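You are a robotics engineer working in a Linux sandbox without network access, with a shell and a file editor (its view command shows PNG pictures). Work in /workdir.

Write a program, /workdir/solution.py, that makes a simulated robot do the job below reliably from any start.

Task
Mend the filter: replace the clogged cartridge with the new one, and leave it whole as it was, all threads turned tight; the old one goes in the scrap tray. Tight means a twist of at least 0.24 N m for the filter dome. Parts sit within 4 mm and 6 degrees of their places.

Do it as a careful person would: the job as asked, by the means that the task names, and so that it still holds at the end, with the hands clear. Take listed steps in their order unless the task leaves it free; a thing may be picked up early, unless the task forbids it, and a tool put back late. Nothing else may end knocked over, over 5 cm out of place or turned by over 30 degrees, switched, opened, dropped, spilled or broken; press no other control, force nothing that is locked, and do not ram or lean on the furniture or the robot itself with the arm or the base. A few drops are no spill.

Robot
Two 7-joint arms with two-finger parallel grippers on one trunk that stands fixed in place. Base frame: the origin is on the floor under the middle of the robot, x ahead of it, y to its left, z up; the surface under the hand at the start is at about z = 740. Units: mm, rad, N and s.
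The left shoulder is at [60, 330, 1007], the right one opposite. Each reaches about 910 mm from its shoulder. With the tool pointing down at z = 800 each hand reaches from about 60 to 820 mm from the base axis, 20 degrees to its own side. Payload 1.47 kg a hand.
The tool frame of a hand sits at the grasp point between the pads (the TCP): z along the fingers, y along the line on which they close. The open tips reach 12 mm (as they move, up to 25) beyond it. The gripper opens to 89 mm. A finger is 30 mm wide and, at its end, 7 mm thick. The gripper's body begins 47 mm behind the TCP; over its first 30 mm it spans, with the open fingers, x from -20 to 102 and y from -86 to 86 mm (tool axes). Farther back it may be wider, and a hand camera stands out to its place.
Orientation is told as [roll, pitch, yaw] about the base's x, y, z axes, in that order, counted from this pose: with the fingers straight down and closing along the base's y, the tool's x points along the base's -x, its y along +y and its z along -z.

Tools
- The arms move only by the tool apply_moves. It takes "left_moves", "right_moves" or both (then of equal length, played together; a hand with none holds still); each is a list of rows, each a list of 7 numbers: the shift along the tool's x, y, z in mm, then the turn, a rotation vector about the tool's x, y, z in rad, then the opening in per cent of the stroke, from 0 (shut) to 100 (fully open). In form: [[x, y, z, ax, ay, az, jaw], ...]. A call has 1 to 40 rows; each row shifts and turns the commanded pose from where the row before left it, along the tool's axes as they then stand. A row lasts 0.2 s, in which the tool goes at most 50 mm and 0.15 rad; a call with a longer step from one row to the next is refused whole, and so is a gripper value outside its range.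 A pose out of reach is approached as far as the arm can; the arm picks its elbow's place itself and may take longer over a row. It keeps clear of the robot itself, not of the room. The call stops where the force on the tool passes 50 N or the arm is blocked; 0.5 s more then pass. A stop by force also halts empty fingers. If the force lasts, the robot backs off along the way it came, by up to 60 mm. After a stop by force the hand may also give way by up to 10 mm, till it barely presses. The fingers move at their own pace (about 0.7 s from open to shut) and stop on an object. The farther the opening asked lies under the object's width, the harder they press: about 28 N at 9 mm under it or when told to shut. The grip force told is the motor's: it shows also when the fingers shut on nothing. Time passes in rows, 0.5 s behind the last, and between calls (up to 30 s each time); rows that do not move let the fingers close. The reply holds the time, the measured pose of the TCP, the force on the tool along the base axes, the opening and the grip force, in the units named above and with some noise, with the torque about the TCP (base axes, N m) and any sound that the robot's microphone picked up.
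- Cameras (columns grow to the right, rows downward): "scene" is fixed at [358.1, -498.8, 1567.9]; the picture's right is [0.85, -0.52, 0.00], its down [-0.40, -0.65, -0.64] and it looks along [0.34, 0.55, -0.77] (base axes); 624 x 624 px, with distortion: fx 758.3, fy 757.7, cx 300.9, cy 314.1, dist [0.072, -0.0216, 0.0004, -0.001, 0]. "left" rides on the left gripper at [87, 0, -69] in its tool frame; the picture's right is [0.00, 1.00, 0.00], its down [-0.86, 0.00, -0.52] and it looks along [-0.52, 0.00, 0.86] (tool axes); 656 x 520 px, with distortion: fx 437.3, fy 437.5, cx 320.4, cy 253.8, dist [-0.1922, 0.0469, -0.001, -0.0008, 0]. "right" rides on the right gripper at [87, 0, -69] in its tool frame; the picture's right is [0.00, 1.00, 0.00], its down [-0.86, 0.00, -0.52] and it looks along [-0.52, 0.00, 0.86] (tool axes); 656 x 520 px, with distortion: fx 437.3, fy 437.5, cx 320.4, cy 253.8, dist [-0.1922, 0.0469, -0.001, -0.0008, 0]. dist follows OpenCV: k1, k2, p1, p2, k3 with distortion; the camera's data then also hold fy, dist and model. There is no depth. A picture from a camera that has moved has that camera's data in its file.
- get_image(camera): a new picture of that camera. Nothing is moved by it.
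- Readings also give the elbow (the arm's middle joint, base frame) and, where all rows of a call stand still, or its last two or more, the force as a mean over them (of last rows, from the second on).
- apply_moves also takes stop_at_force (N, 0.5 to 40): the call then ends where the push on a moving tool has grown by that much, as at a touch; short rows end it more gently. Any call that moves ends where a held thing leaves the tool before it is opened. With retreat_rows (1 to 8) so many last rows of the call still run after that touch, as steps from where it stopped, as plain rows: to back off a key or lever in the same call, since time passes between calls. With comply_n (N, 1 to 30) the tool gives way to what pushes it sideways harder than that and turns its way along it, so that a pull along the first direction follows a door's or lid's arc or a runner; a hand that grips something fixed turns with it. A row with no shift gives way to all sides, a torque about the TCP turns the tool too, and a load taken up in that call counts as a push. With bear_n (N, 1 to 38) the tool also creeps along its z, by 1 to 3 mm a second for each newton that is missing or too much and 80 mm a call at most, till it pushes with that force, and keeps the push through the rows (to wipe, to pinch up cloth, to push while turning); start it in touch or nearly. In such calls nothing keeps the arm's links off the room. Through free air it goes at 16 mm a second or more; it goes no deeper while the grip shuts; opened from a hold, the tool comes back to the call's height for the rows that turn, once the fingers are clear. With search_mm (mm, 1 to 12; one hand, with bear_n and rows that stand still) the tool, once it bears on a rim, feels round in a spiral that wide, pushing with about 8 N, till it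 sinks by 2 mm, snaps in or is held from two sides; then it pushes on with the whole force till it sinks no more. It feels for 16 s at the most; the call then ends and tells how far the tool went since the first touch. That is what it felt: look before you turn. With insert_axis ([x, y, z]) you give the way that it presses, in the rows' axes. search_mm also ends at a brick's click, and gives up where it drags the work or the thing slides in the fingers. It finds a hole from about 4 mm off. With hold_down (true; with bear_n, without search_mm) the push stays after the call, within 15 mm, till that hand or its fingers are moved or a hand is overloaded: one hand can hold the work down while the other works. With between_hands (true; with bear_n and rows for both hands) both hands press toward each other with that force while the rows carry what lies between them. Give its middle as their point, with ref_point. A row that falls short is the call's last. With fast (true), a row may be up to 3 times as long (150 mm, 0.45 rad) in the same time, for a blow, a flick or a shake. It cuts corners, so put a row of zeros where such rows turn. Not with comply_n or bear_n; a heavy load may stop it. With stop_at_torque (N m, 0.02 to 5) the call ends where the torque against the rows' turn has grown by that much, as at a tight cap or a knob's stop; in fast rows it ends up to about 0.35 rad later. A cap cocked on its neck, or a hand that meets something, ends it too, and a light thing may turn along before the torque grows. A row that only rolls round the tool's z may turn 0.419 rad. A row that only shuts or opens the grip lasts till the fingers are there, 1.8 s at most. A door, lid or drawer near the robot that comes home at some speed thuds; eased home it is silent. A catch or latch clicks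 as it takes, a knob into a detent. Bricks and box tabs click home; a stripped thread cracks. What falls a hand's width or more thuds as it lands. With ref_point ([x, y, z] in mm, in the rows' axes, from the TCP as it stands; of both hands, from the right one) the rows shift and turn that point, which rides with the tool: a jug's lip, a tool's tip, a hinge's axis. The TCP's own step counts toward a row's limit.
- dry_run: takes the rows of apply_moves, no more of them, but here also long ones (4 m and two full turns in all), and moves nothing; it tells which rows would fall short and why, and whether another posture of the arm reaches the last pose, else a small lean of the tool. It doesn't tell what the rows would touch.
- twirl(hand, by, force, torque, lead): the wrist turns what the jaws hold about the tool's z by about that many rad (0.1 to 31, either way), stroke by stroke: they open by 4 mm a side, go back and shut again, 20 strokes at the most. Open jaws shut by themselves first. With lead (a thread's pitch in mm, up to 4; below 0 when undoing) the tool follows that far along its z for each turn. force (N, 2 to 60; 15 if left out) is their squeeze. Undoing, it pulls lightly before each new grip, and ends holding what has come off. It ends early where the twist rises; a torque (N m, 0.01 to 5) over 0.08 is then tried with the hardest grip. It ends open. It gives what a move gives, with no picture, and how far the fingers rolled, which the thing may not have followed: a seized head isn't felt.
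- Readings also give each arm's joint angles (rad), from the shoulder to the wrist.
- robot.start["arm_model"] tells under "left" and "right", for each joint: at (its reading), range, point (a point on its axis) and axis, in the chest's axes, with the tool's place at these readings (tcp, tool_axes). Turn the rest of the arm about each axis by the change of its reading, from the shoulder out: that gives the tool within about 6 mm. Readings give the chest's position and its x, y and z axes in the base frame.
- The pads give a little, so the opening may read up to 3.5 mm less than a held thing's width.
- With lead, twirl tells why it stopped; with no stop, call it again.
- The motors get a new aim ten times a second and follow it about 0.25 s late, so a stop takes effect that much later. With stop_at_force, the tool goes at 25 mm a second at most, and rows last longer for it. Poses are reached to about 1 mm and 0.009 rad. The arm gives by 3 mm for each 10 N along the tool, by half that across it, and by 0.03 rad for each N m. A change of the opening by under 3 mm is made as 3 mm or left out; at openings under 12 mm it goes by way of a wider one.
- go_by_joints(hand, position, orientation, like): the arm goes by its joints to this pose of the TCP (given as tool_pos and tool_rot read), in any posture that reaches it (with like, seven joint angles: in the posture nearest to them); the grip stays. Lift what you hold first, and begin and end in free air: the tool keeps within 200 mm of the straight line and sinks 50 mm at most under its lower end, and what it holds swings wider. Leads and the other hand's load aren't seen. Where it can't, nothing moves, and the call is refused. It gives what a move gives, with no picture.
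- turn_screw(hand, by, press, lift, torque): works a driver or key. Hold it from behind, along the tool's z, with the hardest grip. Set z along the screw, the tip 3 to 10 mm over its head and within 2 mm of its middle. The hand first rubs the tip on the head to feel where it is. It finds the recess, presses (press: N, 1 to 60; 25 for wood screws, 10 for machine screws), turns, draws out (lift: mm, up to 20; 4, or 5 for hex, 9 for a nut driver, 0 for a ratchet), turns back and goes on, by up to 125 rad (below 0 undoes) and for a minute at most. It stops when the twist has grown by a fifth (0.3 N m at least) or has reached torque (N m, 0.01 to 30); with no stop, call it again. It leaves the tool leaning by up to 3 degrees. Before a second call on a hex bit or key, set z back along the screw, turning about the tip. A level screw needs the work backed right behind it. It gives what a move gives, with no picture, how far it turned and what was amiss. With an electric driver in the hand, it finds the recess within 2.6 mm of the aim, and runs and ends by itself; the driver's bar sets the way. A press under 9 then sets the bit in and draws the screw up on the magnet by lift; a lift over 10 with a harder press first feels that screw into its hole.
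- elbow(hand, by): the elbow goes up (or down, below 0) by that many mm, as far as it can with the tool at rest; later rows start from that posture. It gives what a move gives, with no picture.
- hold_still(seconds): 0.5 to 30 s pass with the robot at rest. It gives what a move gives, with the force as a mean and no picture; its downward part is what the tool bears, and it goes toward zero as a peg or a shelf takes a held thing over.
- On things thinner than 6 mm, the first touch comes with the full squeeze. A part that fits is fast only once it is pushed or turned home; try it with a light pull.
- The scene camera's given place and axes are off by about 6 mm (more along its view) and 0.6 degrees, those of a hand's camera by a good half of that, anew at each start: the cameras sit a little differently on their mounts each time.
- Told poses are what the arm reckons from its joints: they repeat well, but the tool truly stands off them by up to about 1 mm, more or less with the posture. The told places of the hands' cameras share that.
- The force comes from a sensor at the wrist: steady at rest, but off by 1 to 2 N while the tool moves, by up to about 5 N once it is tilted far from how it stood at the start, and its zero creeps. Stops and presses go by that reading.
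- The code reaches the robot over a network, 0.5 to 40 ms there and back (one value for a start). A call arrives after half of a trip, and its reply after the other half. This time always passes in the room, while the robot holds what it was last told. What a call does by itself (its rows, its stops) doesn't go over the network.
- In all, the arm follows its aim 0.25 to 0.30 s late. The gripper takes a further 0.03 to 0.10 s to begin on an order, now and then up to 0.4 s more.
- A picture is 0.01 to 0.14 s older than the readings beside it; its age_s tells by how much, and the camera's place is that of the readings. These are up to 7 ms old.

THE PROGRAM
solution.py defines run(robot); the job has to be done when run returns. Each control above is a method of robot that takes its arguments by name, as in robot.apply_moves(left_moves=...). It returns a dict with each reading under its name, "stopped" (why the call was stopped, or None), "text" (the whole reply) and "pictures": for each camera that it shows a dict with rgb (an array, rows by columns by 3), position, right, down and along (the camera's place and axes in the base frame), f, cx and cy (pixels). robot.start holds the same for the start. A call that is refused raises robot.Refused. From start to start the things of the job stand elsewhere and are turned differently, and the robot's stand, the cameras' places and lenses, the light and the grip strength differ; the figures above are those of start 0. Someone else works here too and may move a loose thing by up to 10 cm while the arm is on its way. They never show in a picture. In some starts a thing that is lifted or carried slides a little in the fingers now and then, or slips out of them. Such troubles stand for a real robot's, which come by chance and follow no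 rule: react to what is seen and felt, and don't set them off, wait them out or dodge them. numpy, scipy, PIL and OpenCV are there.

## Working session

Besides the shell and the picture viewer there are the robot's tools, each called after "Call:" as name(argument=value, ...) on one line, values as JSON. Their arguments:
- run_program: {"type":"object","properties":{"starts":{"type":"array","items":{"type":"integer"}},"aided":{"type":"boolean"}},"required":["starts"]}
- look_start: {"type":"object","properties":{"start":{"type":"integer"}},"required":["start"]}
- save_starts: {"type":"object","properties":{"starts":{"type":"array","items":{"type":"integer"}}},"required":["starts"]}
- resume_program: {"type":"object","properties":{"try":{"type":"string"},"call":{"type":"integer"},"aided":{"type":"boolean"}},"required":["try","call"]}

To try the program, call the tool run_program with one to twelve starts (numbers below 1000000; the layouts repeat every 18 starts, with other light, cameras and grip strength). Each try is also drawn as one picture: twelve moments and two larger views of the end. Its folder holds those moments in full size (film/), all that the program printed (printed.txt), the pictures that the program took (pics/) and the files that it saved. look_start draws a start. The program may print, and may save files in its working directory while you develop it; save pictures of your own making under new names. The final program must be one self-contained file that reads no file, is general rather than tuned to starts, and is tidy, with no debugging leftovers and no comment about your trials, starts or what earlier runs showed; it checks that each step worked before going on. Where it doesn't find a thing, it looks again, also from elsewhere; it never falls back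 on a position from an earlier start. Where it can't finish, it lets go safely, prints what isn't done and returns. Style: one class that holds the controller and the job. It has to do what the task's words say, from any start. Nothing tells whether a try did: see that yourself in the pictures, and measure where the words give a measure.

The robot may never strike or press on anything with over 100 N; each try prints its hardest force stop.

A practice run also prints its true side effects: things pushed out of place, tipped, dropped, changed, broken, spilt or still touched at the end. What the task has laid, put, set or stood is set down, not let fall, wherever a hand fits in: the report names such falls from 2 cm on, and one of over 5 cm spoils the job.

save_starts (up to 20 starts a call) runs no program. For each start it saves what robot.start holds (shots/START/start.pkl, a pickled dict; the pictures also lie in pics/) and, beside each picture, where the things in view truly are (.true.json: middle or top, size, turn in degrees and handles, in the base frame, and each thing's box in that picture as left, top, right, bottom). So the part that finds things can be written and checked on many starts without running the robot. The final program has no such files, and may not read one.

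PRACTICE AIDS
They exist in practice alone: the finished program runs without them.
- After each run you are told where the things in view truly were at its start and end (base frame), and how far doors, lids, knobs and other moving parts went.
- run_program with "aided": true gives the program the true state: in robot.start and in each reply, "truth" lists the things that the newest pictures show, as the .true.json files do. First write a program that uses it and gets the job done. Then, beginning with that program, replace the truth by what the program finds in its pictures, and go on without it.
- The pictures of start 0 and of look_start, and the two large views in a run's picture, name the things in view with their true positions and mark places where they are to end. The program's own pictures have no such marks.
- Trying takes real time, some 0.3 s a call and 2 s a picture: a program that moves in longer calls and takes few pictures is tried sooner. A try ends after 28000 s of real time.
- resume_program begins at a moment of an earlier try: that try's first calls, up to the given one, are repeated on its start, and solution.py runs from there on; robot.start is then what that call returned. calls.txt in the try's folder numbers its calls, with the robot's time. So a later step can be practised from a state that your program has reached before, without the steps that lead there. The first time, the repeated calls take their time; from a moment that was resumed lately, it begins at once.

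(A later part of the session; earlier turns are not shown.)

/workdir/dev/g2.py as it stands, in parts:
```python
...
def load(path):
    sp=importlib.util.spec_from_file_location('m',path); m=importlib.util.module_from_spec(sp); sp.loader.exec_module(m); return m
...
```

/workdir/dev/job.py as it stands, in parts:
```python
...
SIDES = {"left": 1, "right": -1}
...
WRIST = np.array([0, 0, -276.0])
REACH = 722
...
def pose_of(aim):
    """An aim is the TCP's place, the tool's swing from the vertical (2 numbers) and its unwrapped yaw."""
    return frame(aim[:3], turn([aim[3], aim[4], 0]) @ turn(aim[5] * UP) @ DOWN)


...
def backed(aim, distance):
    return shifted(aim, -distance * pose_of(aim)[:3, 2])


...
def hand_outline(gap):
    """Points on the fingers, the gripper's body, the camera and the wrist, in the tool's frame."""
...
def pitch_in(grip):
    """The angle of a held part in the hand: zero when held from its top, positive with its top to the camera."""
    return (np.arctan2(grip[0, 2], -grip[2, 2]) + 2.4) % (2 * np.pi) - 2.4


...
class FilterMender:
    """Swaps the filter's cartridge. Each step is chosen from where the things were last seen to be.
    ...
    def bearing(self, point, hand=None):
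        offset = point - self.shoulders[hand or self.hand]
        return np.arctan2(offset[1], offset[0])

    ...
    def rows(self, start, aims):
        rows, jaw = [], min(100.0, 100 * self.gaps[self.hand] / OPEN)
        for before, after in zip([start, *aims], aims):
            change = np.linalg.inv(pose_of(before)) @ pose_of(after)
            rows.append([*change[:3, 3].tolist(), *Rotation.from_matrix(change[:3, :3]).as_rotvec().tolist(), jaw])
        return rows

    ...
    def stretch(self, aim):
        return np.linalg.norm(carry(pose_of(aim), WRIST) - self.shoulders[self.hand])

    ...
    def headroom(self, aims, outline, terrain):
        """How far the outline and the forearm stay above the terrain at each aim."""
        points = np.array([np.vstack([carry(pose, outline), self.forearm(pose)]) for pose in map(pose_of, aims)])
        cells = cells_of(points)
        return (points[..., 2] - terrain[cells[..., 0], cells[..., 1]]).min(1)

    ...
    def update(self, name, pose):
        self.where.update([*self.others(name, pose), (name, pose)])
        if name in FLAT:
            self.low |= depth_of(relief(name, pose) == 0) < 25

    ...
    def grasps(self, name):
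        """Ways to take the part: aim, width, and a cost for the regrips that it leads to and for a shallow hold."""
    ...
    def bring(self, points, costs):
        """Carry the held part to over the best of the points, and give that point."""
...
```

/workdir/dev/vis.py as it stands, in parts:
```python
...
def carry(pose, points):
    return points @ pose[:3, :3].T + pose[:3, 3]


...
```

```bash
cd /workdir && sed -n 683,694p dev/job.py; sed -n 736,845p dev/job.py
```

```text
        return frame(grip[:3, 3] * [1, 0, 1], np.transpose([np.cross([0, 1, 0], axis), [0, 1, 0], axis]))

    def unscrew(self):
        """Take the gripped dome off its thread; if it only rests on the thread, it is first turned in a little."""
        if self.where["dome"][2, 3] > THREAD_START - 3:
            self.move(self.aim - 0.45 * HELIX, angle=0.05, stop_at_torque=0.2)
        for _ in range(4):
            stop = self.command("twirl", hand=self.hand, by=-25.0, force=20, torque=0.8, lead=-THREAD_PITCH)
            if "come off" in stop:
                return
        raise RuntimeError("the dome does not come off its thread")

    def note_drop(self):
        """Forget the part that fell. If it was the cage, the fingers may have caught the stopper in it."""
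        caught = "stopper" in self.riders(self.held) and abs(self.reading("finger_gap") - 27) < 4
        self.update(self.held, self.tool() @ self.grip)
        self.forget(self.held)
        self.held = None
        self.robot.hold_still(seconds=4)
        if caught:
            self.look()
            poses = [self.tool() @ frame(depth * UP, DOWN) for depth in (18, 27, 36, 45)]
            pose, score = best_fit([self.view], "stopper", poses, [])
            self.held, self.width = "stopper", 27
            self.grip = np.linalg.inv(self.tool()) @ (pose if score > 0.3 else poses[2])
            self.update("stopper", self.tool() @ self.grip)

    def fetch(self, name, hand="left"):
        """Pick the part up; gives True if this hand now holds it fit for use. If not, it is parked for a new grip."""
        point = middle_of(name, self.where[name])
        self.use(self.hand_for(point, hand), point)
        aim, width, clash = self.best_grasp(name)
        if clash > 8 and self.blockers(name):
            self.failures += 0.5
            self.clear_away(self.blockers(name)[0])
            return False
        threaded = name == "dome" and self.done(name)
        self.tight = False
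        grip = self.grasp(name, aim, width)
        if threaded:
            self.unscrew()
        self.held, self.grip, self.width = name, grip, width
        lifted = shifted(self.aim, 12 * UP)
        if all(self.feel_to(lifted, force=7, step=4) > 4 for _ in range(2)):
            self.held = None
            raise RuntimeError(f"the {name} is stuck")
        self.tried.clear()
        self.travel(shifted(self.aim, 10 * UP), step=14)
        self.check_grip()
        if self.hand != hand or not self.held_well():
            self.failures += 0.5
            self.park(hand)
        return self.held is not None

    def placing(self, point, yaw):
        """The aim that stands the held part on the point, or lays it there if it is held the wrong way up."""
        lean = -swing_to(DOWN @ self.grip[:3, 2])
        if not can_stand(self.grip):
            pitch = pitch_in(self.grip)
            lean = [0, np.clip(pitch - np.sign(pitch) * np.pi / 2, PITCHES[0], 1.0), 0]
        rotation = turn(yaw * UP) @ turn(lean) @ DOWN
        part = frame([0, 0, 0], rotation) @ self.grip
        return aim_of(frame(point - np.r_[middle_of(self.held, part)[:2], lowest(self.held, part)], rotation), yaw)

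    def bring(self, points, costs):
        """Carry the held part to over the best of the points, and give that point."""
        options = [(point, yaw, cost) for point, cost in zip(points, costs) for yaw in self.yaws(point)]
        aims = [self.placing(point, yaw) for point, yaw, _ in options]
        clashes = -np.minimum(self.headroom(aims, hand_outline(self.width + 20), self.terrain()), 0)
        best = self.choose(aims, [cost + 4 * clash for (_, _, cost), clash in zip(options, clashes)])
        self.travel(aims[best])
        self.raise_elbow()
        return options[best][0]

    def set_down(self, point):
        goal = self.leaned(self.placing(point, self.aim[5]))
        self.move(np.r_[goal[:2], self.aim[2], goal[3:]])
        for force in (3, 4):
            self.feel_to(shifted(goal, -8 * UP), force)
            if carry(self.tool(), self.outline())[:, 2].min() < point[2] + 10:
                return self.release()
        self.votes[0, span(GRID, point) < 30] += 100
        raise RuntimeError(f"something is in the way under the {self.held}")

    def back_off(self):
        self.set_gap(max(self.gaps[self.hand], self.reading("finger_gap") + 20))
        self.move(self.leaned(backed(self.aim, 45)), step=15)
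        self.set_gap(OPEN)

    def release(self):
        """Let go, back off and see that the part stays."""
        name = self.held
        self.update(name, settled(name, self.tool() @ self.grip))
        self.held = None
        self.back_off()
        self.look()
        self.doubted += [one for one in (name, *self.riders(name)) if not self.sees(one)]

    def park(self, next_hand="left"):
        """Set the held part on a free spot of the table that the next hand to take it can reach."""
        room = depth_of(self.terrain() <= TABLE)
        cramped = np.maximum(0, (100 if can_stand(self.grip) else 150) - room)
        cost = 0.1 * span(GRID, self.foot()) + 1.5 * cramped + 0.5 * np.maximum(0, 380 - GRID[..., 0])
        for hand in (self.hand, next_hand):
            cost += 500 * ~self.reaches(hand, GRID, 610)
        points, costs = [], []
        for _ in range(4):
            cell = np.unravel_index(np.argmin(cost), cost.shape)
            points.append(np.r_[GRID[cell], TABLE])
            costs.append(cost[cell])
            cost[span(GRID, points[-1]) < 80] = np.inf
        point = self.bring(points, costs)
        self.check_grip()
        self.set_down(point)

    # ---- The steps of the job

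    def survey(self):
        """Find the tray, the filter and the new cartridge; the first two also serve to calibrate the hands' cameras."""
        if not self.first_views:
            self.first_views = [self.view_of(*item) for item in self.robot.start["pictures"].items()]
            self.chart(self.first_views)
```

```bash
cd /workdir && sed -n 1,140p dev/job.py
```

```text
# ---- The hands, the table and the plan of the job

DOWN = np.diag([-1.0, 1.0, -1.0])
SIDES = {"left": 1, "right": -1}
OPEN = 88.8
WRIST = np.array([0, 0, -276.0])
REACH = 722
CELL = 5
GRID = np.stack(np.meshgrid(np.arange(150, 1000, CELL), np.arange(-700, 701, CELL), indexing="ij"), -1)

# The height of each part's foot when it is in place, in the order of the work.
SEATS = {"old cartridge": TABLE + 24, "new cartridge": TABLE + 24, "cage": TABLE + 26, "stopper": TABLE + 111,
         "dome": TABLE + 24}
THREAD_START, THREAD_PITCH, TWIST = TABLE + 34, 4.0, 0.34
HELIX = np.array([0, 0, THREAD_PITCH / (2 * np.pi), 0, 0, 1])
# The rims that a part's foot must pass on its way in: the thing that has the rim, and its height on that thing.
RIMS = {"new cartridge": [("base", 46.5)], "cage": [("new cartridge", 100.2), ("base", 37.4)],
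        "stopper": [("cage", 98.2)], "dome": [("base", 37.4)]}
COVERS = {"old cartridge": ("cage", "dome"), "new cartridge": ("cage", "dome"), "cage": ("dome",), "stopper": ("dome",)}
# The TCP's heights on the part's axis and the part's width there: taken from its top, its side and its foot.
KNOB_HEIGHT, KNOB_WIDTH = 157.6, 37.6
CARTRIDGE_GRIPS = [([78], 41), ([82, 55], 41), ([], 41)]
GRIPS = {"dome": [([KNOB_HEIGHT], KNOB_WIDTH), ([108, 75, 35], 71), ([8], 71.6)],
         "cage": [([80], 50.5), ([85, 60, 25], 50.5), ([4], 50.5)],
         "stopper": [([42], 27), ([29], 27), ([-16], 12.6)],
         "old cartridge": CARTRIDGE_GRIPS, "new cartridge": CARTRIDGE_GRIPS}
# How far the tool may pitch over the table, with its camera down and up.
PITCHES = (-0.46, 1.33)
NUDGES = [np.zeros(2)] + [radius * np.array([np.cos(angle), np.sin(angle)])
                          for radius in (1.2, 2.4) for angle in np.array([0, 3, 1, 4, 2, 5]) * np.pi / 3 + radius]


def swing_to(axis):
    """The rotation vector that takes the vertical to this axis."""
    return unit(np.cross(UP, axis)) * np.arccos(np.clip(axis[2], -1, 1))


def pose_of(aim):
    """An aim is the TCP's place, the tool's swing from the vertical (2 numbers) and its unwrapped yaw."""
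    return frame(aim[:3], turn([aim[3], aim[4], 0]) @ turn(aim[5] * UP) @ DOWN)


def aim_of(pose, near_yaw):
    swing = swing_to(-pose[:3, 2])
    rest = turn(-swing) @ pose[:3, :3] @ DOWN @ turn(-near_yaw * UP)
    return np.r_[pose[:3, 3], swing[:2], near_yaw + np.arctan2(rest[1, 0], rest[0, 0])]


def shifted(aim, shift):
    return aim + np.r_[shift, 0, 0, 0]


def backed(aim, distance):
    return shifted(aim, -distance * pose_of(aim)[:3, 2])


def between(start, goal, step, angle=0.13):
    """Evenly spaced aims after start, up to the goal."""
    change = goal - start
    count = int(np.ceil(max(np.linalg.norm(change[:3]) / step, np.linalg.norm(change[3:]) / angle, 1)))
    return [start + change * (k + 1) / count for k in range(count)]


def apart(one, other):
    """How far two aims differ, in mm; a radian counts as 125 mm."""
    return max(np.linalg.norm((one - other)[:3]), 125 * np.linalg.norm((one - other)[3:]))


def span(one, other):
    """The distance between points as seen from above."""
    return np.linalg.norm(one[..., :2] - other[..., :2], axis=-1)


def cells_of(points):
    return ((points[..., :2] - GRID[0, 0]) / CELL).round().astype(np.int32).clip(0, np.array(GRID.shape[:2]) - 1)


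def depth_of(mask):
    """For each cell of the grid, how far it lies inside the mask."""
    return CELL * cv2.distanceTransform(np.pad(mask, 1).astype(np.uint8), cv2.DIST_L2, 5)[1:-1, 1:-1]


def relief(name, pose):
    """The height of a thing's top over each cell of the grid; zero beside it."""
    heights = np.zeros(GRID.shape[:2], np.float32)
    for piece in SHAPES[name] + [SPOUT] * (name == "base"):
        points = carry(pose, np.vstack([girth(piece, 24)[0] + z * UP for z in piece[:2]]))
        layer = np.zeros_like(heights)
        cv2.fillConvexPoly(layer, cv2.convexHull(cells_of(points)[:, ::-1].copy()), float(points[:, 2].max()))
        heights = np.maximum(heights, layer)
    return heights


def hand_outline(gap):
    """Points on the fingers, the gripper's body, the camera and the wrist, in the tool's frame."""
    tip, half = tip_of(gap), gap / 2
    points = [(x, side * (half + y), z) for side in (-1, 1) for x in (-15, 0, 15)
              for y, z in ((1, tip), (7, tip), (16, -14))]
    points += [(x, y, -47) for x in (-20, 20) for y in np.linspace(-1, 1, 9) * max(half + 42, 70)]
    points += [(x, y, z) for x in (45, 75, 102) for y in (-30, 0, 30) for z in (-47, -90)]
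    points += [(*55 * out[:2], z) for out in girth((0,) * 5, 12)[1] for z in (-78, -120, -170, -220, -280)]
    return np.array(points, float)


def part_outline(name):
    return np.vstack([girth(piece, 12)[0] * share + z * UP for piece in SHAPES[name] for share in (0.4, 1)
                      for z in np.linspace(piece[0], piece[1], 2 + int(piece[1] - piece[0]) // 25)])


def fits_in_hand(name, height, angle):
    """Whether the part stays clear of the gripper's body when taken at this height and angle."""
    return lowest(name, frame([0, 0, 0], turn([0, np.pi - abs(angle), 0])) @ frame(-height * UP)) > -44


def pitch_in(grip):
    """The angle of a held part in the hand: zero when held from its top, positive with its top to the camera."""
    return (np.arctan2(grip[0, 2], -grip[2, 2]) + 2.4) % (2 * np.pi) - 2.4


def can_stand(grip):
    return PITCHES[0] - 0.08 < pitch_in(grip) < PITCHES[1] + 0.08


def settled(name, pose):
    """The pose, set plumb and on its support if it is nearly so. A cartridge is the same either way up."""
    if name in TWINS and tilt_of(pose) > np.pi / 2:
        pose = upended(name, pose)
    if name in FLAT or tilt_of(pose) > 0.07:
        return pose
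    foot = middle_of(name, pose) - UP * height_of(name) / 2
    support = min((TABLE, TABLE + 4, SEATS[name]), key=lambda height: abs(height - foot[2]))
    return frame(np.r_[foot[:2], support if abs(support - foot[2]) < 2 else foot[2]])


class FilterMender:
    """Swaps the filter's cartridge. Each step is chosen from where the things were last seen to be.

    A step that goes wrong raises RuntimeError; the hand is then emptied and all things are looked at anew."""

    def __init__(self, robot):
```

```bash
cd /workdir && sed -n 264,400p dev/job.py; grep -n "shut\|Trouble\|located" runs/049_start156/printed.txt | sed -n '8,60p' | cut -c1-150
```

```text
    def leaned(self, aim):
        """The aim, leaning toward the shoulder about the held part's foot as far as the arm's reach demands."""
        pose = pose_of(aim)
        pivot = carry(pose, self.grip[:3, 3]) if self.held else aim[:3]
        axis = unit(np.cross(pivot - self.shoulders[self.hand], UP))
        for lean in np.arange(0, 0.6, 0.01):
            result = aim_of(frame(pivot, turn(lean * axis)) @ frame(-pivot) @ pose, aim[5])
            if self.stretch(result) <= REACH:
                break
        return result

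    # ---- Finding a clear way

    def free(self):
        """The cells that the pictures showed as bare table."""
        return self.votes[1] >= np.maximum(1, 0.4 * self.votes[0])

    def unknown(self):
        """How deep each cell lies under things that are not of the job, or behind them."""
        return depth_of(~self.free() & ~self.low & (GRID[..., 0] > 330))

    def terrain(self, without=None):
        """The height to keep above, for each cell.

        An unknown thing is taken to be as steep as the leaflet; a lost part, to stand where it was or on the filter."""
        unknown = self.unknown()
        heights = TABLE + np.minimum(8 * ~self.free() + 25 * (unknown > 0) + 2.8 * unknown, 270).astype(np.float32)
        moving = [name for one in (without, self.held) if one for name in (one, *self.riders(one))]
        for name, pose in self.where.items():
            if name not in moving:
                heights = np.maximum(heights, relief(name, pose))
        for name in set(self.lost()) - {"stopper"}:
            for place in (self.last_seen[name], self.where["base"][:3, 3]):
                heights = np.maximum(heights, relief(name, frame(np.r_[place[:2], SEATS[name] + 15])))
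        return cv2.dilate(heights, cv2.getStructuringElement(cv2.MORPH_ELLIPSE, (5, 5)))

    def outline(self, gap=None):
        if self.held:
            return np.vstack([hand_outline(self.width), carry(self.grip, part_outline(self.held))])
        return hand_outline(gap or OPEN)

    def forearm(self, pose):
        """Points under the forearm, with the elbow low and swung to either side."""
        wrist = carry(pose, WRIST)
        inward = (self.shoulders[self.hand] - wrist) / 2
        elbows = inward + np.outer([-200, -100, 0, 100, 200], unit(np.cross(inward, UP))) + 60 * UP
        return np.vstack([wrist + share * elbows - 55 * UP for share in (0.2, 0.4, 0.6, 0.8)])

    def headroom(self, aims, outline, terrain):
        """How far the outline and the forearm stay above the terrain at each aim."""
        points = np.array([np.vstack([carry(pose, outline), self.forearm(pose)]) for pose in map(pose_of, aims)])
        cells = cells_of(points)
        return (points[..., 2] - terrain[cells[..., 0], cells[..., 1]]).min(1)

    def travel(self, goal, step=30, strict=True):
        """Go to the goal, or as near above it as is clear, on the lowest of several routes."""
        self.raise_elbow()
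        margin = 16 if not self.held else 30 if self.held in ("dome", "stopper") else 48
        terrain, outline, start = self.terrain(), self.outline(), self.aim
        aside = unit(np.cross((goal - start)[:3], UP))
        routes = []
        for detour in (0, -80, 80, -160, 160) if self.held and span(start, goal) > 60 else (0,):
            via = shifted((start + goal) / 2, detour * aside)
            path = np.array([start, *between(start, via, 25), *between(via, goal, 25)])
            needed = np.maximum(path[:, 2] - self.headroom(path, outline, terrain) + margin, min(start[2], goal[2]))
            needed[[0, -1]] = np.maximum(needed[[0, -1]], path[[0, -1], 2])
            path[:, 2] = cv2.dilate(np.minimum(np.maximum.accumulate(needed),
                                               np.maximum.accumulate(needed[::-1])[::-1]), np.ones(3)).ravel()
            awkward = max(self.stretch(aim) for aim in path) > REACH + 60 or via[0] < 330 * (detour != 0)
            cost = path[:, 2].mean() + 0.2 * abs(detour) + 200 * awkward
            routes.append((cost, [*path, np.r_[goal[:2], needed[-1], goal[3:]]]))
        route = [self.leaned(aim) for aim in min(routes, key=lambda route: route[0])[1]]
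        while self.elbow_out() and len(route) > 4 and span(route[0], route[-1]) > 80:  # held down by a joint's limit
            self.move(*route[:3], step=step)
            self.raise_elbow()
            route = route[3:]
        self.move(*route, step=step)
        if strict and apart(self.aim, route[-1]) > 25:
            raise RuntimeError(f"the {self.hand} arm did not reach its goal")

    def choose(self, aims, costs):
        """The index of the cheapest aim that suits the arm."""
        costs = np.array(costs, float)
        for index, aim in enumerate(aims):
            twist = SIDES[self.hand] * (aim[5] - self.bearing(carry(pose_of(aim), WRIST)))
            stretch = self.stretch(aim)
            costs[index] += (2 * abs(twist - 0.5) + 200 * max(0, 0.1 - twist, twist - 5.7)
                             + max(0, stretch - REACH) + 0.5 * max(0, 430 - stretch))
        order = np.argsort(costs + self.chance.uniform(0, 3 * self.failures, len(costs)))
        for index in order[:10]:
            over = self.leaned(shifted(aims[index], 40 * UP))
            rows = self.rows(self.aim, between(self.aim, over, 100, 0.4) + [self.leaned(aims[index])])
            if "fall short" not in self.robot.dry_run(**{f"{self.hand}_moves": rows})["text"]:
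                return index
        return order[0]

    def yaws(self, point):
        return [self.yaw_at(point, twist) for twist in np.arange(0.5, 5.8, 0.3)]

    def reaches(self, hand, points, limit=690):
        """Whether points are in the hand's reach, not far over on the other hand's side, and not beyond the tray."""
        middle = self.where["base"][1, 3] if "base" in self.where else 0
        end = self.where["tray"][1, 3] - 110 if "tray" in self.where else -np.inf
        across = points[..., 1]
        return (span(points, self.shoulders[hand]) < limit) & (SIDES[hand] * (across - middle) > -130) & (across > end)

    def hand_for(self, point, wanted="left"):
        nearest = min(SIDES, key=lambda hand: span(point, self.shoulders[hand]))
        return next((hand for hand in (wanted, *SIDES) if self.reaches(hand, point)), nearest)

    def use(self, hand, point):
        """Make this the working hand, after taking the other one out of its way to the point."""
        self.hand = "right" if hand == "left" else "left"
        side = SIDES[self.hand]
        if side * (self.aim[1] - point[1]) < 320 or self.aim[2] < 1000:
            rest = np.array([470, side * max(side * point[1] + 340, side * self.aim[1]), 1030])
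            self.travel(np.r_[rest, 0, 0, self.yaw_at(rest, 0.8)])
        self.hand = hand

    # ---- Seeing

    def view_of(self, camera, picture):
        hand = () if camera == "scene" else (self.tool(camera), self.readings[f"{camera}_finger_gap"])
        if camera not in self.woods:
            view = make_view(picture, np.eye(4), 0, *hand)
            pixels = project(view, np.dstack([GRID, np.full(GRID.shape[:2], TABLE)])[36:110, 70:210])
            shown = pixels[sample(view["clear"], pixels) > 0.9]
            self.woods[camera] = np.median(sample(chroma(picture["rgb"]), shown), 0)
        return make_view(picture, self.mounts.get(camera, np.eye(4)), self.woods[camera], *hand)

    def look(self, camera=None):
        camera = camera or self.hand
        self.readings.update(self.robot.get_image(camera=camera))
        if self.held:
            self.update(self.held, self.tool() @ self.grip)
        self.view = self.view_of(camera, self.readings["pictures"][camera])
        return self.view
113: 117   275   shut 50.0 [349.6, 33.9, 820.0, 0.0, 0.0, -0.3] F [0.4, 0.1, -0.1]
135: 143   317   shut 37.6 [465.0, 234.8, 897.4, 0.0, 0.0, 0.27] F [0.5, -0.4, 0.0]
144:Trouble: the dome slipped out of the fingers
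156: 162   350  located dome True pic44 [339.5, 115.5, 740.0] ERR [1.5, 0.5, 0.3] tilt 0/0
175: 174   368   shut 37.6 [339.1, 115.2, 897.9, 0.0, 0.0, 0.15] F [0.8, 0.1, -0.2]
184:Trouble: the dome slipped out of the fingers
196: 193   402  located dome True pic55 [370.3, 47.3, 776.0] ERR [1.1, 0.1, -0.3] tilt 90/90
216: 206   425   shut 69.2 [337.9, 58.5, 776.4, 0.07, 0.2, 2.81] F [1.0, -0.2, -0.6]
241: 225   449   shut 69.2 [422.4, 259.6, 776.5, -0.03, 0.2, 3.27] F [0.9, 0.1, -0.5]
265: 243   472   shut 69.2 [436.8, 247.6, 776.0, 0.13, 0.16, 2.45] F [0.7, -0.1, -0.9]
292: 264   497   shut 68.4 [435.1, 248.0, 775.2, 0.13, 0.16, 2.45] F [0.7, 0.0, -0.8]
316: 282   520   shut 69.2 [445.7, 283.4, 774.9, -0.04, 0.2, 3.34] F [1.1, 0.0, -0.3]
342: 302   544   shut 68.8 [444.0, 275.3, 775.3, 0.07, 0.19, 2.8] F [1.1, 0.2, -0.7]
367: 321   568   shut 69.2 [445.4, 283.7, 775.6, -0.04, 0.2, 3.34] F [1.0, -0.1, -0.1]
376:Trouble: the dome slipped out of the fingers
388: 340   608  located dome True pic96 [496.5, 332.3, 776.3] ERR [1.1, 0.5, -0.1] tilt 90/90
407: 352   633   shut 70.8 [462.1, 325.3, 775.9, -0.05, 0.2, 3.36] F [1.4, 0.2, -0.1]
431: 370   655   shut 69.6 [451.6, 358.3, 776.3, -0.03, 0.2, 3.27] F [1.5, 0.1, -0.2]
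455: 388   680   shut 70.0 [453.3, 359.9, 776.1, -0.03, 0.17, 0.18] F [1.3, 0.1, -0.1]
483: 412   720  located dome True pic120 [485.2, 323.0, 775.6] ERR [1.3, 0.5, -0.8] tilt 90/90
493: 419   734   shut 69.6 [451.8, 311.0, 775.6, -0.06, 0.16, 0.34] F [1.2, -0.1, 0.1]
520: 440   762   shut 70.0 [451.1, 368.4, 776.3, -0.09, 0.15, 0.55] F [1.0, 0.0, 0.0]
544: 458   787   shut 70.4 [444.4, 408.8, 777.0, -0.11, 0.14, 0.66] F [0.6, 0.0, 0.3]
571: 479   819   shut 70.4 [436.3, 358.7, 775.2, -0.15, 0.14, 3.94] F [0.9, 0.1, 0.6]
596: 498   844   shut 69.2 [446.0, 362.4, 775.5, 0.13, 0.16, 2.47] F [0.8, 0.3, -0.6]
620: 516   865   shut 70.4 [433.0, 314.3, 775.6, 0.14, 0.15, 2.38] F [1.2, 0.2, -0.8]
647: 537   891   shut 69.6 [435.7, 336.0, 775.1, 0.14, 0.16, 2.42] F [1.1, 0.2, -0.9]
674: 558   916   shut 70.4 [428.0, 279.8, 776.6, 0.16, 0.13, 2.27] F [1.1, 0.1, -0.8]
699: 577   941   shut 70.8 [443.0, 293.4, 776.4, -0.1, 0.18, 3.64] F [1.1, 0.6, 0.0]
727: 601   982  located dome True pic171 [485.3, 306.5, 776.2] ERR [1.3, 0.9, -0.1] tilt 90/90
739: 610  1001   shut 70.4 [450.9, 316.8, 776.8, 0.06, 0.2, 2.84] F [1.3, 0.5, -0.3]
763: 628  1023   shut 68.4 [450.3, 375.1, 775.9, 0.07, 0.19, 2.77] F [1.3, 0.8, -0.3]
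787: 646  1051   shut 70.4 [443.7, 389.4, 775.9, -0.12, 0.12, 0.77] F [1.2, 0.6, 0.7]
```

```bash
cd /workdir && cat > dev/h1.py <<'EOF'
import sys, pickle, numpy as np
src = open('/workdir/dev/vis.py').read() + '\n\n' + open('/workdir/dev/job.py').read()
exec(src)
st = pickle.load(open('/workdir/runs/049_start156/states.pkl','rb'))
for n in map(int, sys.argv[1:]):
    j = FilterMender.__new__(FilterMender); j.__dict__.update(pickle.loads(st[n]))
    name = 'dome'; p = j.where[name]
    print('== call', n, 'failures', j.failures, 'foot', p[:3,3].round(), 'axis', p[:3,2].round(2))
    terrain = j.terrain(without=name); rows = []
    for aim, width, cost in j.grasps(name):
        clash = max(0, -j.headroom([aim, backed(aim, 20)], hand_outline(width + 20), terrain).min())
        twist = SIDES[j.hand] * (aim[5] - j.bearing(carry(pose_of(aim), WRIST))); s = j.stretch(aim)
        extra = 2*abs(twist-.5) + 200*max(0,.1-twist,twist-5.7) + max(0,s-REACH) + .5*max(0,430-s)
        g = np.linalg.inv(pose_of(aim)) @ p
        rows.append((cost+4*clash+extra, cost, clash, extra, twist, s, pitch_in(g), carry(np.linalg.inv(p), aim[:3])[2], aim[2]))
    rows.sort()
    print('total cost clash extra twist stretch angle height z')
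    for r in rows[:5] + [r for r in rows if 0 < r[6] < 1.35][:8]: print(np.round(r, 2).tolist())
EOF
python3 dev/h1.py 199 218 237 255 346 412; grep -n "fall short\|dry_run" runs/049_start156/printed.txt | head
```

```text
== call 199 failures 2 foot [370.  47. 776.] axis [-0.95  0.33 -0.  ]
total cost clash extra twist stretch angle height z
[125.21, 125.0, 0.0, 0.21, 0.4, 433.26, 1.75, 35.0, 775.86]
[126.06, 120.0, 0.0, 6.06, 3.53, 441.42, -1.78, 35.0, 775.86]
[143.99, 128.0, 0.0, 15.99, 3.56, 410.26, -1.66, 35.0, 775.86]
[151.25, 61.84, 0.0, 89.41, 0.73, 252.08, 1.24, 108.0, 775.52]
[154.06, 120.0, 0.0, 34.06, 3.61, 374.31, -1.66, 75.0, 775.68]
[151.25, 61.84, 0.0, 89.41, 0.73, 252.08, 1.24, 108.0, 775.52]
[161.71, 60.0, 0.0, 101.71, 0.82, 227.86, 1.12, 108.0, 775.52]
[200.21, 109.62, 0.0, 90.58, 0.76, 249.85, 1.24, 118.28, 805.63]
[216.59, 111.91, 0.0, 104.68, 0.87, 222.13, 1.12, 123.22, 806.53]
[425.9, 61.84, 0.0, 364.06, 7.01, 252.08, 1.24, 108.0, 775.52]
[455.24, 60.0, 0.0, 395.24, 7.1, 227.86, 1.12, 108.0, 775.52]
[480.57, 109.62, 0.0, 370.94, 7.04, 249.85, 1.24, 118.28, 805.63]
[520.48, 111.91, 0.0, 408.57, 7.16, 222.13, 1.12, 123.22, 806.53]
== call 218 failures 2.5 foot [457. 264. 777.] axis [-0.99 -0.13 -0.  ]
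total cost clash extra twist stretch angle height z
[128.54, 120.0, 0.0, 8.54, 3.42, 424.6, -1.78, 35.0, 776.42]
[132.36, 125.0, 0.0, 7.36, 0.29, 416.13, 1.75, 35.0, 776.42]
[152.81, 128.0, 0.0, 24.81, 3.45, 392.17, -1.65, 35.0, 776.42]
[163.73, 120.0, 0.0, 43.73, 3.48, 354.46, -1.65, 75.0, 776.29]
[164.61, 141.0, 0.0, 23.61, 0.31, 383.54, 1.62, 35.0, 776.42]
[165.98, 61.81, 0.0, 104.17, 0.56, 221.9, 1.24, 108.0, 776.19]
[178.3, 60.0, 0.0, 118.3, 0.65, 194.0, 1.11, 108.0, 776.19]
[215.02, 109.59, 0.0, 105.43, 0.58, 219.48, 1.24, 118.33, 806.29]
[233.61, 111.91, 0.0, 121.7, 0.7, 187.4, 1.11, 123.26, 807.2]
[406.92, 61.81, 0.0, 345.11, 6.84, 221.9, 1.24, 108.0, 776.19]
[436.94, 60.0, 0.0, 376.94, 6.93, 194.0, 1.11, 108.0, 776.19]
[461.2, 109.59, 0.0, 351.61, 6.87, 219.48, 1.24, 118.33, 806.29]
[502.47, 111.91, 0.0, 390.56, 6.98, 187.4, 1.11, 123.26, 807.2]
== call 237 failures 3.0 foot [463. 225. 776.] axis [-0.77  0.64 -0.01]
total cost clash extra twist stretch angle height z
[124.45, 120.0, 0.0, 4.45, 2.73, 438.27, -1.78, 35.0, 776.18]
[143.63, 128.0, 0.0, 15.63, 2.69, 407.5, -1.66, 35.0, 776.18]
[153.26, 120.0, 0.0, 33.26, 2.65, 372.07, -1.66, 75.0, 775.89]
[160.42, 61.89, 0.0, 98.53, 5.51, 252.98, 1.24, 108.0, 775.65]
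[167.0, 136.0, 0.0, 31.0, 2.65, 376.6, -1.53, 35.0, 776.18]
[160.42, 61.89, 0.0, 98.53, 5.51, 252.98, 1.24, 108.0, 775.65]
[169.88, 60.0, 0.0, 109.88, 5.41, 229.89, 1.12, 108.0, 775.65]
[209.09, 109.68, 0.0, 99.42, 5.48, 251.09, 1.24, 118.2, 805.75]
[224.26, 111.91, 0.0, 112.35, 5.36, 224.73, 1.12, 123.14, 806.66]
[327.77, 61.89, 0.0, 265.88, -0.77, 252.98, 1.24, 108.0, 775.65]
[357.3, 60.0, 0.0, 297.3, -0.87, 229.89, 1.12, 108.0, 775.65]
[382.54, 109.68, 0.0, 272.86, -0.8, 251.09, 1.24, 118.2, 805.75]
[422.6, 111.91, 0.0, 310.7, -0.93, 224.73, 1.12, 123.14, 806.66]
== call 255 failures 3.5 foot [464. 226. 776.] axis [-0.77  0.64 -0.01]
total cost clash extra twist stretch angle height z
[124.45, 120.0, 0.0, 4.45, 2.73, 438.37, -1.79, 35.0, 776.2]
[143.56, 128.0, 0.0, 15.56, 2.69, 407.64, -1.66, 35.0, 776.2]
[153.17, 120.0, 0.0, 33.17, 2.64, 372.24, -1.66, 75.0, 775.89]
[160.2, 61.9, 0.0, 98.3, 5.51, 253.43, 1.25, 108.0, 775.64]
[166.91, 136.0, 0.0, 30.91, 2.65, 376.78, -1.53, 35.0, 776.2]
[160.2, 61.9, 0.0, 98.3, 5.51, 253.43, 1.25, 108.0, 775.64]
[169.6, 60.0, 0.0, 109.6, 5.41, 230.42, 1.12, 108.0, 775.64]
[208.86, 109.68, 0.0, 99.18, 5.48, 251.55, 1.25, 118.2, 805.75]
[223.96, 111.91, 0.0, 112.06, 5.35, 225.3, 1.12, 123.13, 806.65]
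[328.29, 61.9, 0.0, 266.39, -0.78, 253.43, 1.25, 108.0, 775.64]
[357.8, 60.0, 0.0, 297.8, -0.88, 230.42, 1.12, 108.0, 775.64]
[383.06, 109.68, 0.0, 273.38, -0.81, 251.55, 1.25, 118.2, 805.75]
[423.09, 111.91, 0.0, 311.19, -0.93, 225.3, 1.12, 123.13, 806.65]
== call 346 failures 6.5 foot [496. 332. 776.] axis [-0.98 -0.22 -0.01]
total cost clash extra twist stretch angle height z
[125.58, 125.0, 0.0, 0.58, 0.21, 450.68, 1.75, 35.0, 776.12]
[125.7, 120.0, 0.0, 5.7, 3.35, 459.33, -1.78, 35.0, 776.12]
[135.65, 128.0, 0.0, 7.65, 3.37, 426.17, -1.66, 35.0, 776.12]
[147.04, 120.0, 0.0, 27.04, 3.39, 387.48, -1.66, 75.0, 775.88]
[147.87, 141.0, 0.0, 6.87, 0.23, 417.34, 1.62, 35.0, 776.12]
[152.91, 61.87, 0.0, 91.04, 0.39, 248.35, 1.24, 108.0, 775.68]
[166.23, 60.0, 0.0, 106.23, 0.45, 217.74, 1.12, 108.0, 775.68]
[202.65, 109.65, 0.0, 93.0, 0.41, 244.37, 1.24, 118.24, 805.78]
[222.56, 111.91, 0.0, 110.65, 0.48, 208.78, 1.12, 123.18, 806.69]
[359.98, 61.87, 0.0, 298.11, 6.67, 248.35, 1.24, 108.0, 775.68]
[384.86, 60.0, 0.0, 324.86, 6.73, 217.74, 1.12, 108.0, 775.68]
[413.15, 109.65, 0.0, 303.49, 6.69, 244.37, 1.24, 118.24, 805.78]
[447.86, 111.91, 0.0, 335.96, 6.76, 208.78, 1.12, 123.18, 806.69]
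== call 412 failures 8.0 foot [485. 323. 776.] axis [-0.94 -0.33 -0.  ]
total cost clash extra twist stretch angle height z
[125.31, 125.0, 0.0, 0.31, 0.35, 438.91, 1.75, 35.0, 775.41]
[125.96, 120.0, 0.0, 5.96, 3.48, 447.22, -1.78, 35.0, 775.41]
[141.31, 128.0, 0.0, 13.31, 3.51, 415.41, -1.65, 35.0, 775.41]
[151.62, 61.83, 0.0, 89.79, 0.64, 250.99, 1.24, 108.0, 775.11]
[151.81, 120.0, 0.0, 31.81, 3.55, 378.58, -1.65, 75.0, 775.25]
[151.62, 61.83, 0.0, 89.79, 0.64, 250.99, 1.24, 108.0, 775.11]
[163.04, 60.0, 0.0, 103.04, 0.73, 224.82, 1.11, 108.0, 775.11]
[200.87, 109.61, 0.0, 91.25, 0.67, 248.15, 1.24, 118.3, 805.21]
[218.44, 111.91, 0.0, 106.53, 0.77, 218.04, 1.11, 123.23, 806.12]
[408.74, 61.83, 0.0, 346.91, 6.92, 250.99, 1.24, 108.0, 775.11]
[437.34, 60.0, 0.0, 377.34, 7.01, 224.82, 1.11, 108.0, 775.11]
[463.15, 109.61, 0.0, 353.54, 6.95, 248.15, 1.24, 118.3, 805.21]
[502.3, 111.91, 0.0, 390.4, 7.06, 218.04, 1.11, 123.23, 806.12]
```

```bash
cd /workdir && grep -n '"dome"' dev/vis.py | head; grep -n "^SHAPES" -A22 dev/vis.py; grep -n "def tip_of" -A5 dev/vis.py; grep -n "def lowest" -A8 dev/vis.py; sed -n 920,1100p dev/job.py
```

```text
22:    "dome": [(0, 18, 32.2, 35.8, BLUE), (18, 122, 0, 35.4, ANY), (122, 126.6, 0, 35.7, BLUE),
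36:MARKS = {"dome": (130, BLUE), "cage": (50, LATTICE), "stopper": (20, BLUE), "old cartridge": (96, BLUE),
21:SHAPES = {
22-    "dome": [(0, 18, 32.2, 35.8, BLUE), (18, 122, 0, 35.4, ANY), (122, 126.6, 0, 35.7, BLUE),
23-             (126.6, 152.6, 0, 18.4, BLUE)],
24-    "cage": [(0, 6, 22, 25.3, PALE), (6, 92.1, 0, 25.1, LATTICE), (92.1, 101.3, 7.6, 25.4, PALE),
25-             *[(z, z + 2.4, 22, 25.4, PALE) for z in (26.9, 48.9, 70.9)]],
26-    "stopper": [(0, 16, 0, 6.3, BLUE), (16, 27.7, 0, 13.5, BLUE)],
27-    "old cartridge": cartridge(BROWN),
28-    "new cartridge": cartridge(PLEATS),
29-    "base": [(0, 22.7, 0, 28, PALE, 27.3, 54, 26.6), (24, 37.4, 27.1, 31.8, PALE), (24, 46.5, 0, 5.4, PALE)],
30-    "tray": [(0, 39, 0, 14, RED, 0, 61, 51)],
31-}
32-SPOUT = (0, 141, 0, 8, ANY, 117, 33, 0)
33-TWINS = {"old cartridge": "new cartridge", "new cartridge": "old cartridge"}
34-FLAT = ("base", "tray")
35-# A height on each thing's axis, and the look that a picture must show there.
36-MARKS = {"dome": (130, BLUE), "cage": (50, LATTICE), "stopper": (20, BLUE), "old cartridge": (96, BLUE),
37-         "new cartridge": (96, BLUE), "base": (24, PALE), "tray": (40, RED)}
38-
39-
40-# ---- Geometry
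41-
42-def unit(vectors):
43-    return vectors / (np.linalg.norm(vectors, axis=-1, keepdims=True) + 1e-9)
141:def tip_of(gap):
142-    """How far the fingertips reach beyond the TCP at this opening."""
143-    return 25 - 13 * (gap / 89) ** 2.3
144-
145-
146-def girth(piece, count):
80:def lowest(name, pose):
81-    """The height of the lowest point of a round thing."""
82-    tilt = tilt_of(pose)
83-    return pose[2, 3] + min(z * np.cos(tilt) - piece[3] * np.sin(tilt) for piece in SHAPES[name] for z in piece[:2])
84-
85-
86-# ---- Finding things in pictures
87-
88-def project(view, points):
    def twist(self):
        return self.reading("ft_torque")[2]

    def run_down(self):
        """Screw the dome down in long strokes; gives True once it meets its seat."""
        idle, yaw = self.reading("wrist_force")[2], self.aim[5]
        for _ in range(6):
            self.set_gap(0)
            seated = self.move(self.aim - 4 * HELIX, angle=0.1, stop_at_torque=0.12)
            blocked = self.reading("wrist_force")[2] - idle > 6
            self.set_gap(KNOB_WIDTH + 16)
            self.move(np.r_[self.aim[:5], yaw])
            if seated or blocked:
                break
        return seated

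    def nip_up(self):
        """Turn on in small steps till the twist is enough or grows no more; gives the highest twist.

        The hand bears down lightly meanwhile, so that the loose base holds on the table."""
        idle, twists = self.twist(), [0, 0, 0, 0]
        self.set_gap(0)
        self.move(shifted(self.aim, -2.5 * UP))
        while twists[-1] < TWIST and len(twists) < 20 and (twists[-1] < 0.1 or twists[-1] > twists[-4] + 0.01):
            self.move(self.aim - [0, 0, 0, 0, 0, 0.04])
            twists.append(self.twist() - idle)
        self.move(shifted(self.aim, 2.5 * UP))
        return max(twists)

    def tighten(self):
        knob = carry(self.where["dome"], KNOB_HEIGHT * UP)
        self.use("left", knob)
        self.reach_for("dome", np.r_[knob, 0, 0, self.yaw_at(knob, 4.6)], KNOB_WIDTH)
        twist = self.nip_up() if self.run_down() else 0
        self.update("dome", frame(self.tool()[:3, 3] - KNOB_HEIGHT * UP))
        self.back_off()
        self.look()
        self.sees("base")
        self.confirm("dome")
        self.tight = twist > 0.28 and self.where["dome"][2, 3] < SEATS["dome"] + 2
        if not self.tight:
            raise RuntimeError("the dome is not screwed tight")
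        print(f"The dome is on its seat and took a twist of {twist:.2f} N m.")

    def next_step(self):
        """The step that the state of things calls for, with its arguments; None when the job is done."""
        if not self.surveyed:
            return self.survey,
        if self.doubted:
            return self.check, self.doubted.pop(0)
        order = list(SEATS)
        due = next((name for name in order if not self.done(name)), None)
        if due is None:
            return None if self.tight else (self.tighten,)
        for name in self.lost():
            if name != "stopper" or name == due:
                self.failures += 4
                return self.check, name
        for name in reversed(order[order.index(due) + 1:]):
            if self.in_the_way(name):
                return self.clear_away, name
        if due in self.riders("cage") and tilt_of(self.where[due]) < 0.5 and not self.pressed:
            return self.press, due
        return self.scrap if due == "old cartridge" else self.mount, due

    def recover(self):
        """Empty the hand, take it up, and have all things that may have moved looked at again."""
        for _ in range(3):
            try:
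                if self.held:
                    self.move(self.leaned(shifted(self.aim, 10 * UP)))
                    self.park()
            except (RuntimeError, self.robot.Refused) as problem:
                print("Could not set the part aside:", problem)
        if self.held:
            self.feel_to(np.r_[self.aim[:2], TABLE, self.aim[3:]])
            self.release()
        if self.gaps[self.hand] < OPEN:
            self.back_off()
        if self.surveyed:
            scrapping = ["old cartridge", "tray"] * (not self.done("old cartridge"))
            things = ["base", "dome", "cage", "new cartridge", *scrapping]
            self.doubted = sorted(things, key=lambda name: name in self.where) + ["stopper"]

    def withdraw(self):
        for self.hand in SIDES:
            if self.aim[2] < 1000 or self.hand == "left":
                rest = np.array([430, self.aim[1] + 60 * SIDES[self.hand], 1050])
                self.travel(np.r_[rest, 0, 0, self.yaw_at(rest, 0.8)])

    def work(self):
        troubled = False
        for _ in range(120):
            try:
                if troubled:
                    self.recover()
                    troubled = False
                step = self.next_step() if self.failures < 14 else None
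                if step is None:
                    break
                step[0](*step[1:])
            except (RuntimeError, self.robot.Refused) as problem:
                print("Trouble:", problem)
                self.failures += 1
                troubled = self.failures < 17
        try:
            self.withdraw()
        except (RuntimeError, self.robot.Refused) as problem:
            print("Could not withdraw:", problem)
        undone = [f"the {name} is not in its place" for name in SEATS if not self.done(name)]
        undone += ["the dome is not tight"] * (not self.tight)
        print("Not done: " + "; ".join(undone) if undone else "The filter is mended.")


def run(robot):
    FilterMender(robot).work()
```

```bash
cd /workdir
sed -n 178,192p runs/049_start152/printed.txt | cut -c1-220; echo; sed -n 176,194p runs/049_start138/printed.txt | cut -c1-220; grep -n "self.grasps\|self.choose" dev/job.py
```

```text
 175   378   travel left [428.9, 23.2, 928.4, 0.0, 0.0, -0.19] goal z 920 elbow [123.0, 291.0, 1295.0] q7 -2.6
 176   378   pic49 sees dome True sh 0.57/0.64 ag 0.67 at [429.1, 23.2, 770.3] tilt 0.2 moved [0.1, -0.3, -0.1] ERR [-0.8, 0.1, -0.4] tilt 0/0
 178   384     cmd apply_moves at [588.1, -2.7, 1065.5, -0.0, -0.0, 0.24] miss [0.167, 0.393, -0.202, -0.004, 0.001, -0.002] F [0.0, 0.2, -2.1] T [-0.01, 0.0, 0.0] gap 37.6 elbow [250.0, 236.0, 1216.0]
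 178   384   travel left [588.1, -2.7, 1065.5, 0.0, -0.0, 0.24] goal z 935 elbow [250.0, 236.0, 1216.0] q7 -2.3
 179   384   pic50 sees dome True sh 0.77/0.79 ag 0.72 at [588.5, -3.3, 907.4] tilt 0.3 moved [-0.0, 0.2, -0.0] ERR [-0.5, 0.1, -0.3] tilt 0/0
 179   384   pic50 sees base True sh 0.71/0.71 ag 0.83 at [588.7, -3.1, 739.7] tilt 0.0 moved [0.2, 0.1, -0.0] ERR [-0.7, -0.0, -0.3] tilt 0/0
 180   389     cmd apply_moves at [588.5, -2.7, 941.0, -0.0, 0.0, 0.24] miss [0.319, 0.5, -0.213, -0.003, 0.002, -0.001] F [0.0, 0.1, -1.4] T [0.01, 0.0, 0.01] gap 37.6 elbow [247.0, 251.0, 1225.0]
 180   389   feel [588.5, -2.7, 941.0] short 0.6 F [0.0, 0.1, -1.4] foot [588.6, -3.0, 782.9]
 181   391     cmd apply_moves at [587.8, -3.6, 932.5, -0.0, -0.0, 0.24] miss [-0.7, -0.9, 14.589, -0.004, 0.001, -0.002] F [-0.2, -0.2, -0.3] T [0.05, -0.02, 0.0] gap 37.6 elbow [248.0, 251.0, 1224.0]
 181   391   feel [587.8, -3.6, 932.5] short 14.6 F [-0.2, -0.2, -0.3] foot [588.2, -4.2, 774.4]
 182   392     cmd apply_moves at [588.5, -2.8, 932.3, -0.0, -0.0, 0.24] miss [0.7, 0.8, -0.2, -0.004, 0.001, -0.002] F [0.0, 0.0, -0.2] T [0.03, -0.02, 0.0] gap 58.1 elbow [248.0, 251.0, 1224.0]
 183   394     cmd apply_moves at [587.8, -2.8, 977.7, -0.0, -0.0, 0.24] miss [-0.628, 0.022, 0.4, -0.004, 0.001, -0.002] F [-0.2, -0.2, -0.2] T [0.04, -0.04, 0.01] gap 58.1 elbow [243.0, 251.0, 1228.0]
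 184   396     cmd apply_moves at [587.8, -2.8, 977.7, -0.0, -0.0, 0.24] miss [0.0, 0.0, 0.0, -0.004, 0.001, -0.002] F [0.1, 0.0, -0.2] T [0.02, 0.01, 0.01] gap 88.9 elbow [243.0, 251.0, 1228.0]
 185   396   pic51 sees dome True sh 0.60/0.71 ag 0.85 at [588.9, -4.2, 773.9] tilt 0.5 moved [0.7, -0.3, -0.5] ERR [-0.3, -0.5, -0.8] tilt 1/0
 185   396 STEP tighten

 182   380   feel [466.4, 234.9, 909.9] short 0.8 F [0.0, -0.2, -1.6] foot [465.8, 235.1, 752.1]
 183   382     cmd apply_moves at [466.0, 235.2, 927.5, 0.0, -0.0, 0.28] miss [-0.4, 0.3, -0.365, 0.004, -0.001, 0.007] F [0.0, 0.0, -1.5] T [-0.01, 0.0, -0.01] gap 37.5 elbow [77.0, 337.0, 1304.0]
 183   382   travel left [466.0, 235.2, 927.5, 0.0, 0.0, 0.27] goal z 920 elbow [77.0, 337.0, 1304.0] q7 -2.6
 184   382   pic50 sees dome True sh 0.60/0.83 ag 0.78 at [465.7, 234.3, 769.5] tilt 0.4 moved [0.4, -1.4, -0.2] ERR [-0.5, -0.3, -0.2] tilt 0/0
 186   387     cmd apply_moves at [513.2, 72.8, 1065.7, 0.01, 0.01, 0.29] miss [1.282, -0.27, -0.821, 0.0, 0.005, 0.004] F [0.0, 0.1, -1.1] T [-0.02, 0.0, 0.02] gap 37.5 elbow [144.0, 280.0, 1288.0]
 186   387   travel left [513.2, 72.8, 1065.7, 0.01, 0.0, 0.28] goal z 935 elbow [144.0, 280.0, 1288.0] q7 -2.3
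 187   387   pic51 sees dome True sh 0.86/0.87 ag 0.78 at [511.4, 72.9, 907.6] tilt 0.3 moved [-0.3, 0.0, -0.0] ERR [-1.2, -0.2, -1.1] tilt 0/0
 187   387   pic51 sees base True sh 0.72/0.72 ag 0.78 at [510.7, 72.8, 739.5] tilt 0.0 moved [-0.5, -0.3, -0.0] ERR [-1.1, -0.6, -0.5] tilt 0/0
 188   393     cmd apply_moves at [510.8, 73.9, 941.4, 0.01, 0.01, 0.29] miss [-0.952, 1.149, 0.451, 0.0, 0.005, 0.004] F [0.1, -0.1, -1.4] T [0.0, 0.01, 0.02] gap 37.5 elbow [152.0, 275.0, 1285.0]
 188   393   feel [510.8, 73.9, 941.4] short 1.6 F [0.1, -0.1, -1.4] foot [509.0, 74.0, 783.3]
 189   394     cmd apply_moves at [512.2, 73.3, 941.3, 0.01, 0.01, 0.29] miss [0.006, 0.363, 0.268, 0.0, 0.005, 0.004] F [0.1, 0.1, -1.4] T [-0.02, 0.02, 0.01] gap 37.5 elbow [153.0, 274.0, 1284.0]
 190   395     cmd apply_moves at [512.5, 72.4, 941.4, 0.01, 0.01, 0.29] miss [0.026, -0.417, 0.388, 0.0, 0.005, 0.004] F [0.0, 0.0, -1.4] T [0.0, 0.01, 0.02] gap 37.5 elbow [154.0, 274.0, 1284.0]
 191   397     cmd apply_moves at [512.2, 73.8, 932.0, 0.01, 0.01, 0.29] miss [-0.3, 1.4, 13.483, -0.004, 0.004, 0.005] F [-1.5, 2.2, -1.4] T [-0.21, -0.08, -0.03] gap 37.5 elbow [155.0, 274.0, 1284.0]
 191   397   feel [512.2, 73.8, 932.0] short 13.6 F [-1.5, 2.2, -1.4] foot [510.6, 73.1, 773.9]
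 192   398     cmd apply_moves at [512.4, 72.9, 932.8, 0.01, 0.01, 0.29] miss [0.2, -0.9, 0.8, 0.004, 0.005, 0.004] F [0.1, 0.0, -0.3] T [0.0, 0.02, 0.01] gap 57.5 elbow [156.0, 272.0, 1283.0]
 193   400     cmd apply_moves at [512.1, 71.9, 977.4, 0.01, 0.01, 0.29] miss [-0.398, -0.549, -0.398, 0.004, 0.005, 0.004] F [-0.1, -0.1, -0.3] T [0.0, -0.01, 0.01] gap 57.5 elbow [148.0, 278.0, 1287.0]
 194   401     cmd apply_moves at [512.1, 71.9, 977.4, 0.01, 0.01, 0.29] miss [0.0, 0.0, 0.0, 0.004, 0.005, 0.004] F [0.0, 0.1, -0.2] T [-0.02, 0.0, 0.01] gap 88.8 elbow [148.0, 278.0, 1287.0]
 195   401   pic52 sees dome True sh 0.73/0.73 ag 0.86 at [511.3, 73.5, 774.0] tilt 0.0 moved [0.4, 0.0, 0.0] ERR [-0.7, -0.5, -0.7] tilt 0/0
 195   401 STEP tighten
660:        grasps = list(self.grasps(name))
668:        best = self.choose(aims, np.add(costs, 4 * np.array(clashes) + 80 * np.array(repeats)))
793:        best = self.choose(aims, [cost + 4 * clash for (_, _, cost), clash in zip(options, clashes)])
```

```bash
cd /workdir && cat > solution.py <<'EOF'
def run(robot):
    s = robot.start
    print({k: s.get(k) for k in ("t", "stopped", "left_tool_pos", "left_tool_rot", "left_wrist_force", "left_ft_torque", "left_finger_gap")})
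    print([l for l in s["text"].split("\n") if not l.startswith(("left_", "right_", "chest"))])
EOF
```

```text
(no output)
```

Call:
resume_program(try="048_start152", call=155)

```text
start 152: the program ran to its end; ended at 349 s after 0 calls; force stops 0; side effects: wf dome is still touched; picture: runs/050_start152/film.png
truly, at the start (base frame, mm): water filter middle [589.0, -50.0, 810.0], turned -101.0 degrees; new cartridge middle [673.0, 279.0, 794.0], turned 100.0 degrees; cartridge cage middle [589.0, -3.0, 816.0], turned -101.0 degrees; filter dome middle [589.0, -3.0, 841.0], turned -101.0 degrees; clogged cartridge middle [589.0, -3.0, 814.0], turned -101.0 degrees; scrap top [627.0, -296.0, 744.0], turned -63.0 degrees; scrap tray middle [627.0, -296.0, 760.0], turned -63.0 degrees; network plug middle [566.0, -438.0, 746.0], turned 90.0 degrees
truly, at the end (base frame, mm): water filter middle [589.0, -50.0, 810.0], turned -101.0 degrees; new cartridge middle [590.0, -3.0, 814.0], turned 72.0 degrees; cartridge cage middle [589.0, -3.0, 816.0], turned -108.0 degrees; filter dome middle [589.0, -3.0, 851.0], turned -102.0 degrees; clogged cartridge middle [627.0, -296.0, 794.0], turned -132.0 degrees; scrap top [627.0, -296.0, 744.0], turned -63.0 degrees; filter leaflet middle [868.0, -20.0, 873.0], turned -86.0 degrees; scrap tray middle [627.0, -296.0, 760.0], turned -63.0 degrees; network plug middle [566.0, -438.0, 746.0], turned 90.0 degrees; steel dish middle [673.0, 279.0, 745.0], turned -80.0 degrees; network plug middle [566.0, -482.0, 746.0], turned 90.0 degrees; power plug middle [568.0, -538.0, 745.0], turned 90.0 degrees; blue network lead middle [698.0, -460.0, 743.0]; power plug middle [568.0, -582.0, 745.0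], turned 90.0 degrees
{'t': 349.4, 'stopped': "stopped in row 4 (left hand): the force on the tool changed by as much as was asked; the commanded pose now lies on the row's line, as far along as the tool got", 'left_tool_pos': [588.0, -3.1, 934.4], 'left_tool_rot': [-0.002, -0.005, -0.066], 'left_wrist_force': [-1.0, -1.5, -0.2], 'left_ft_torque': [0.18, -0.05, 0.02], 'left_finger_gap': 37.2}
['t: 349.4', "left joints allow a turn about the tool's z of: [0.524, -6.109]", "stopped in row 4 (left hand): the force on the tool changed by as much as was asked; the commanded pose now lies on the row's line, as far along as the tool got"]
```

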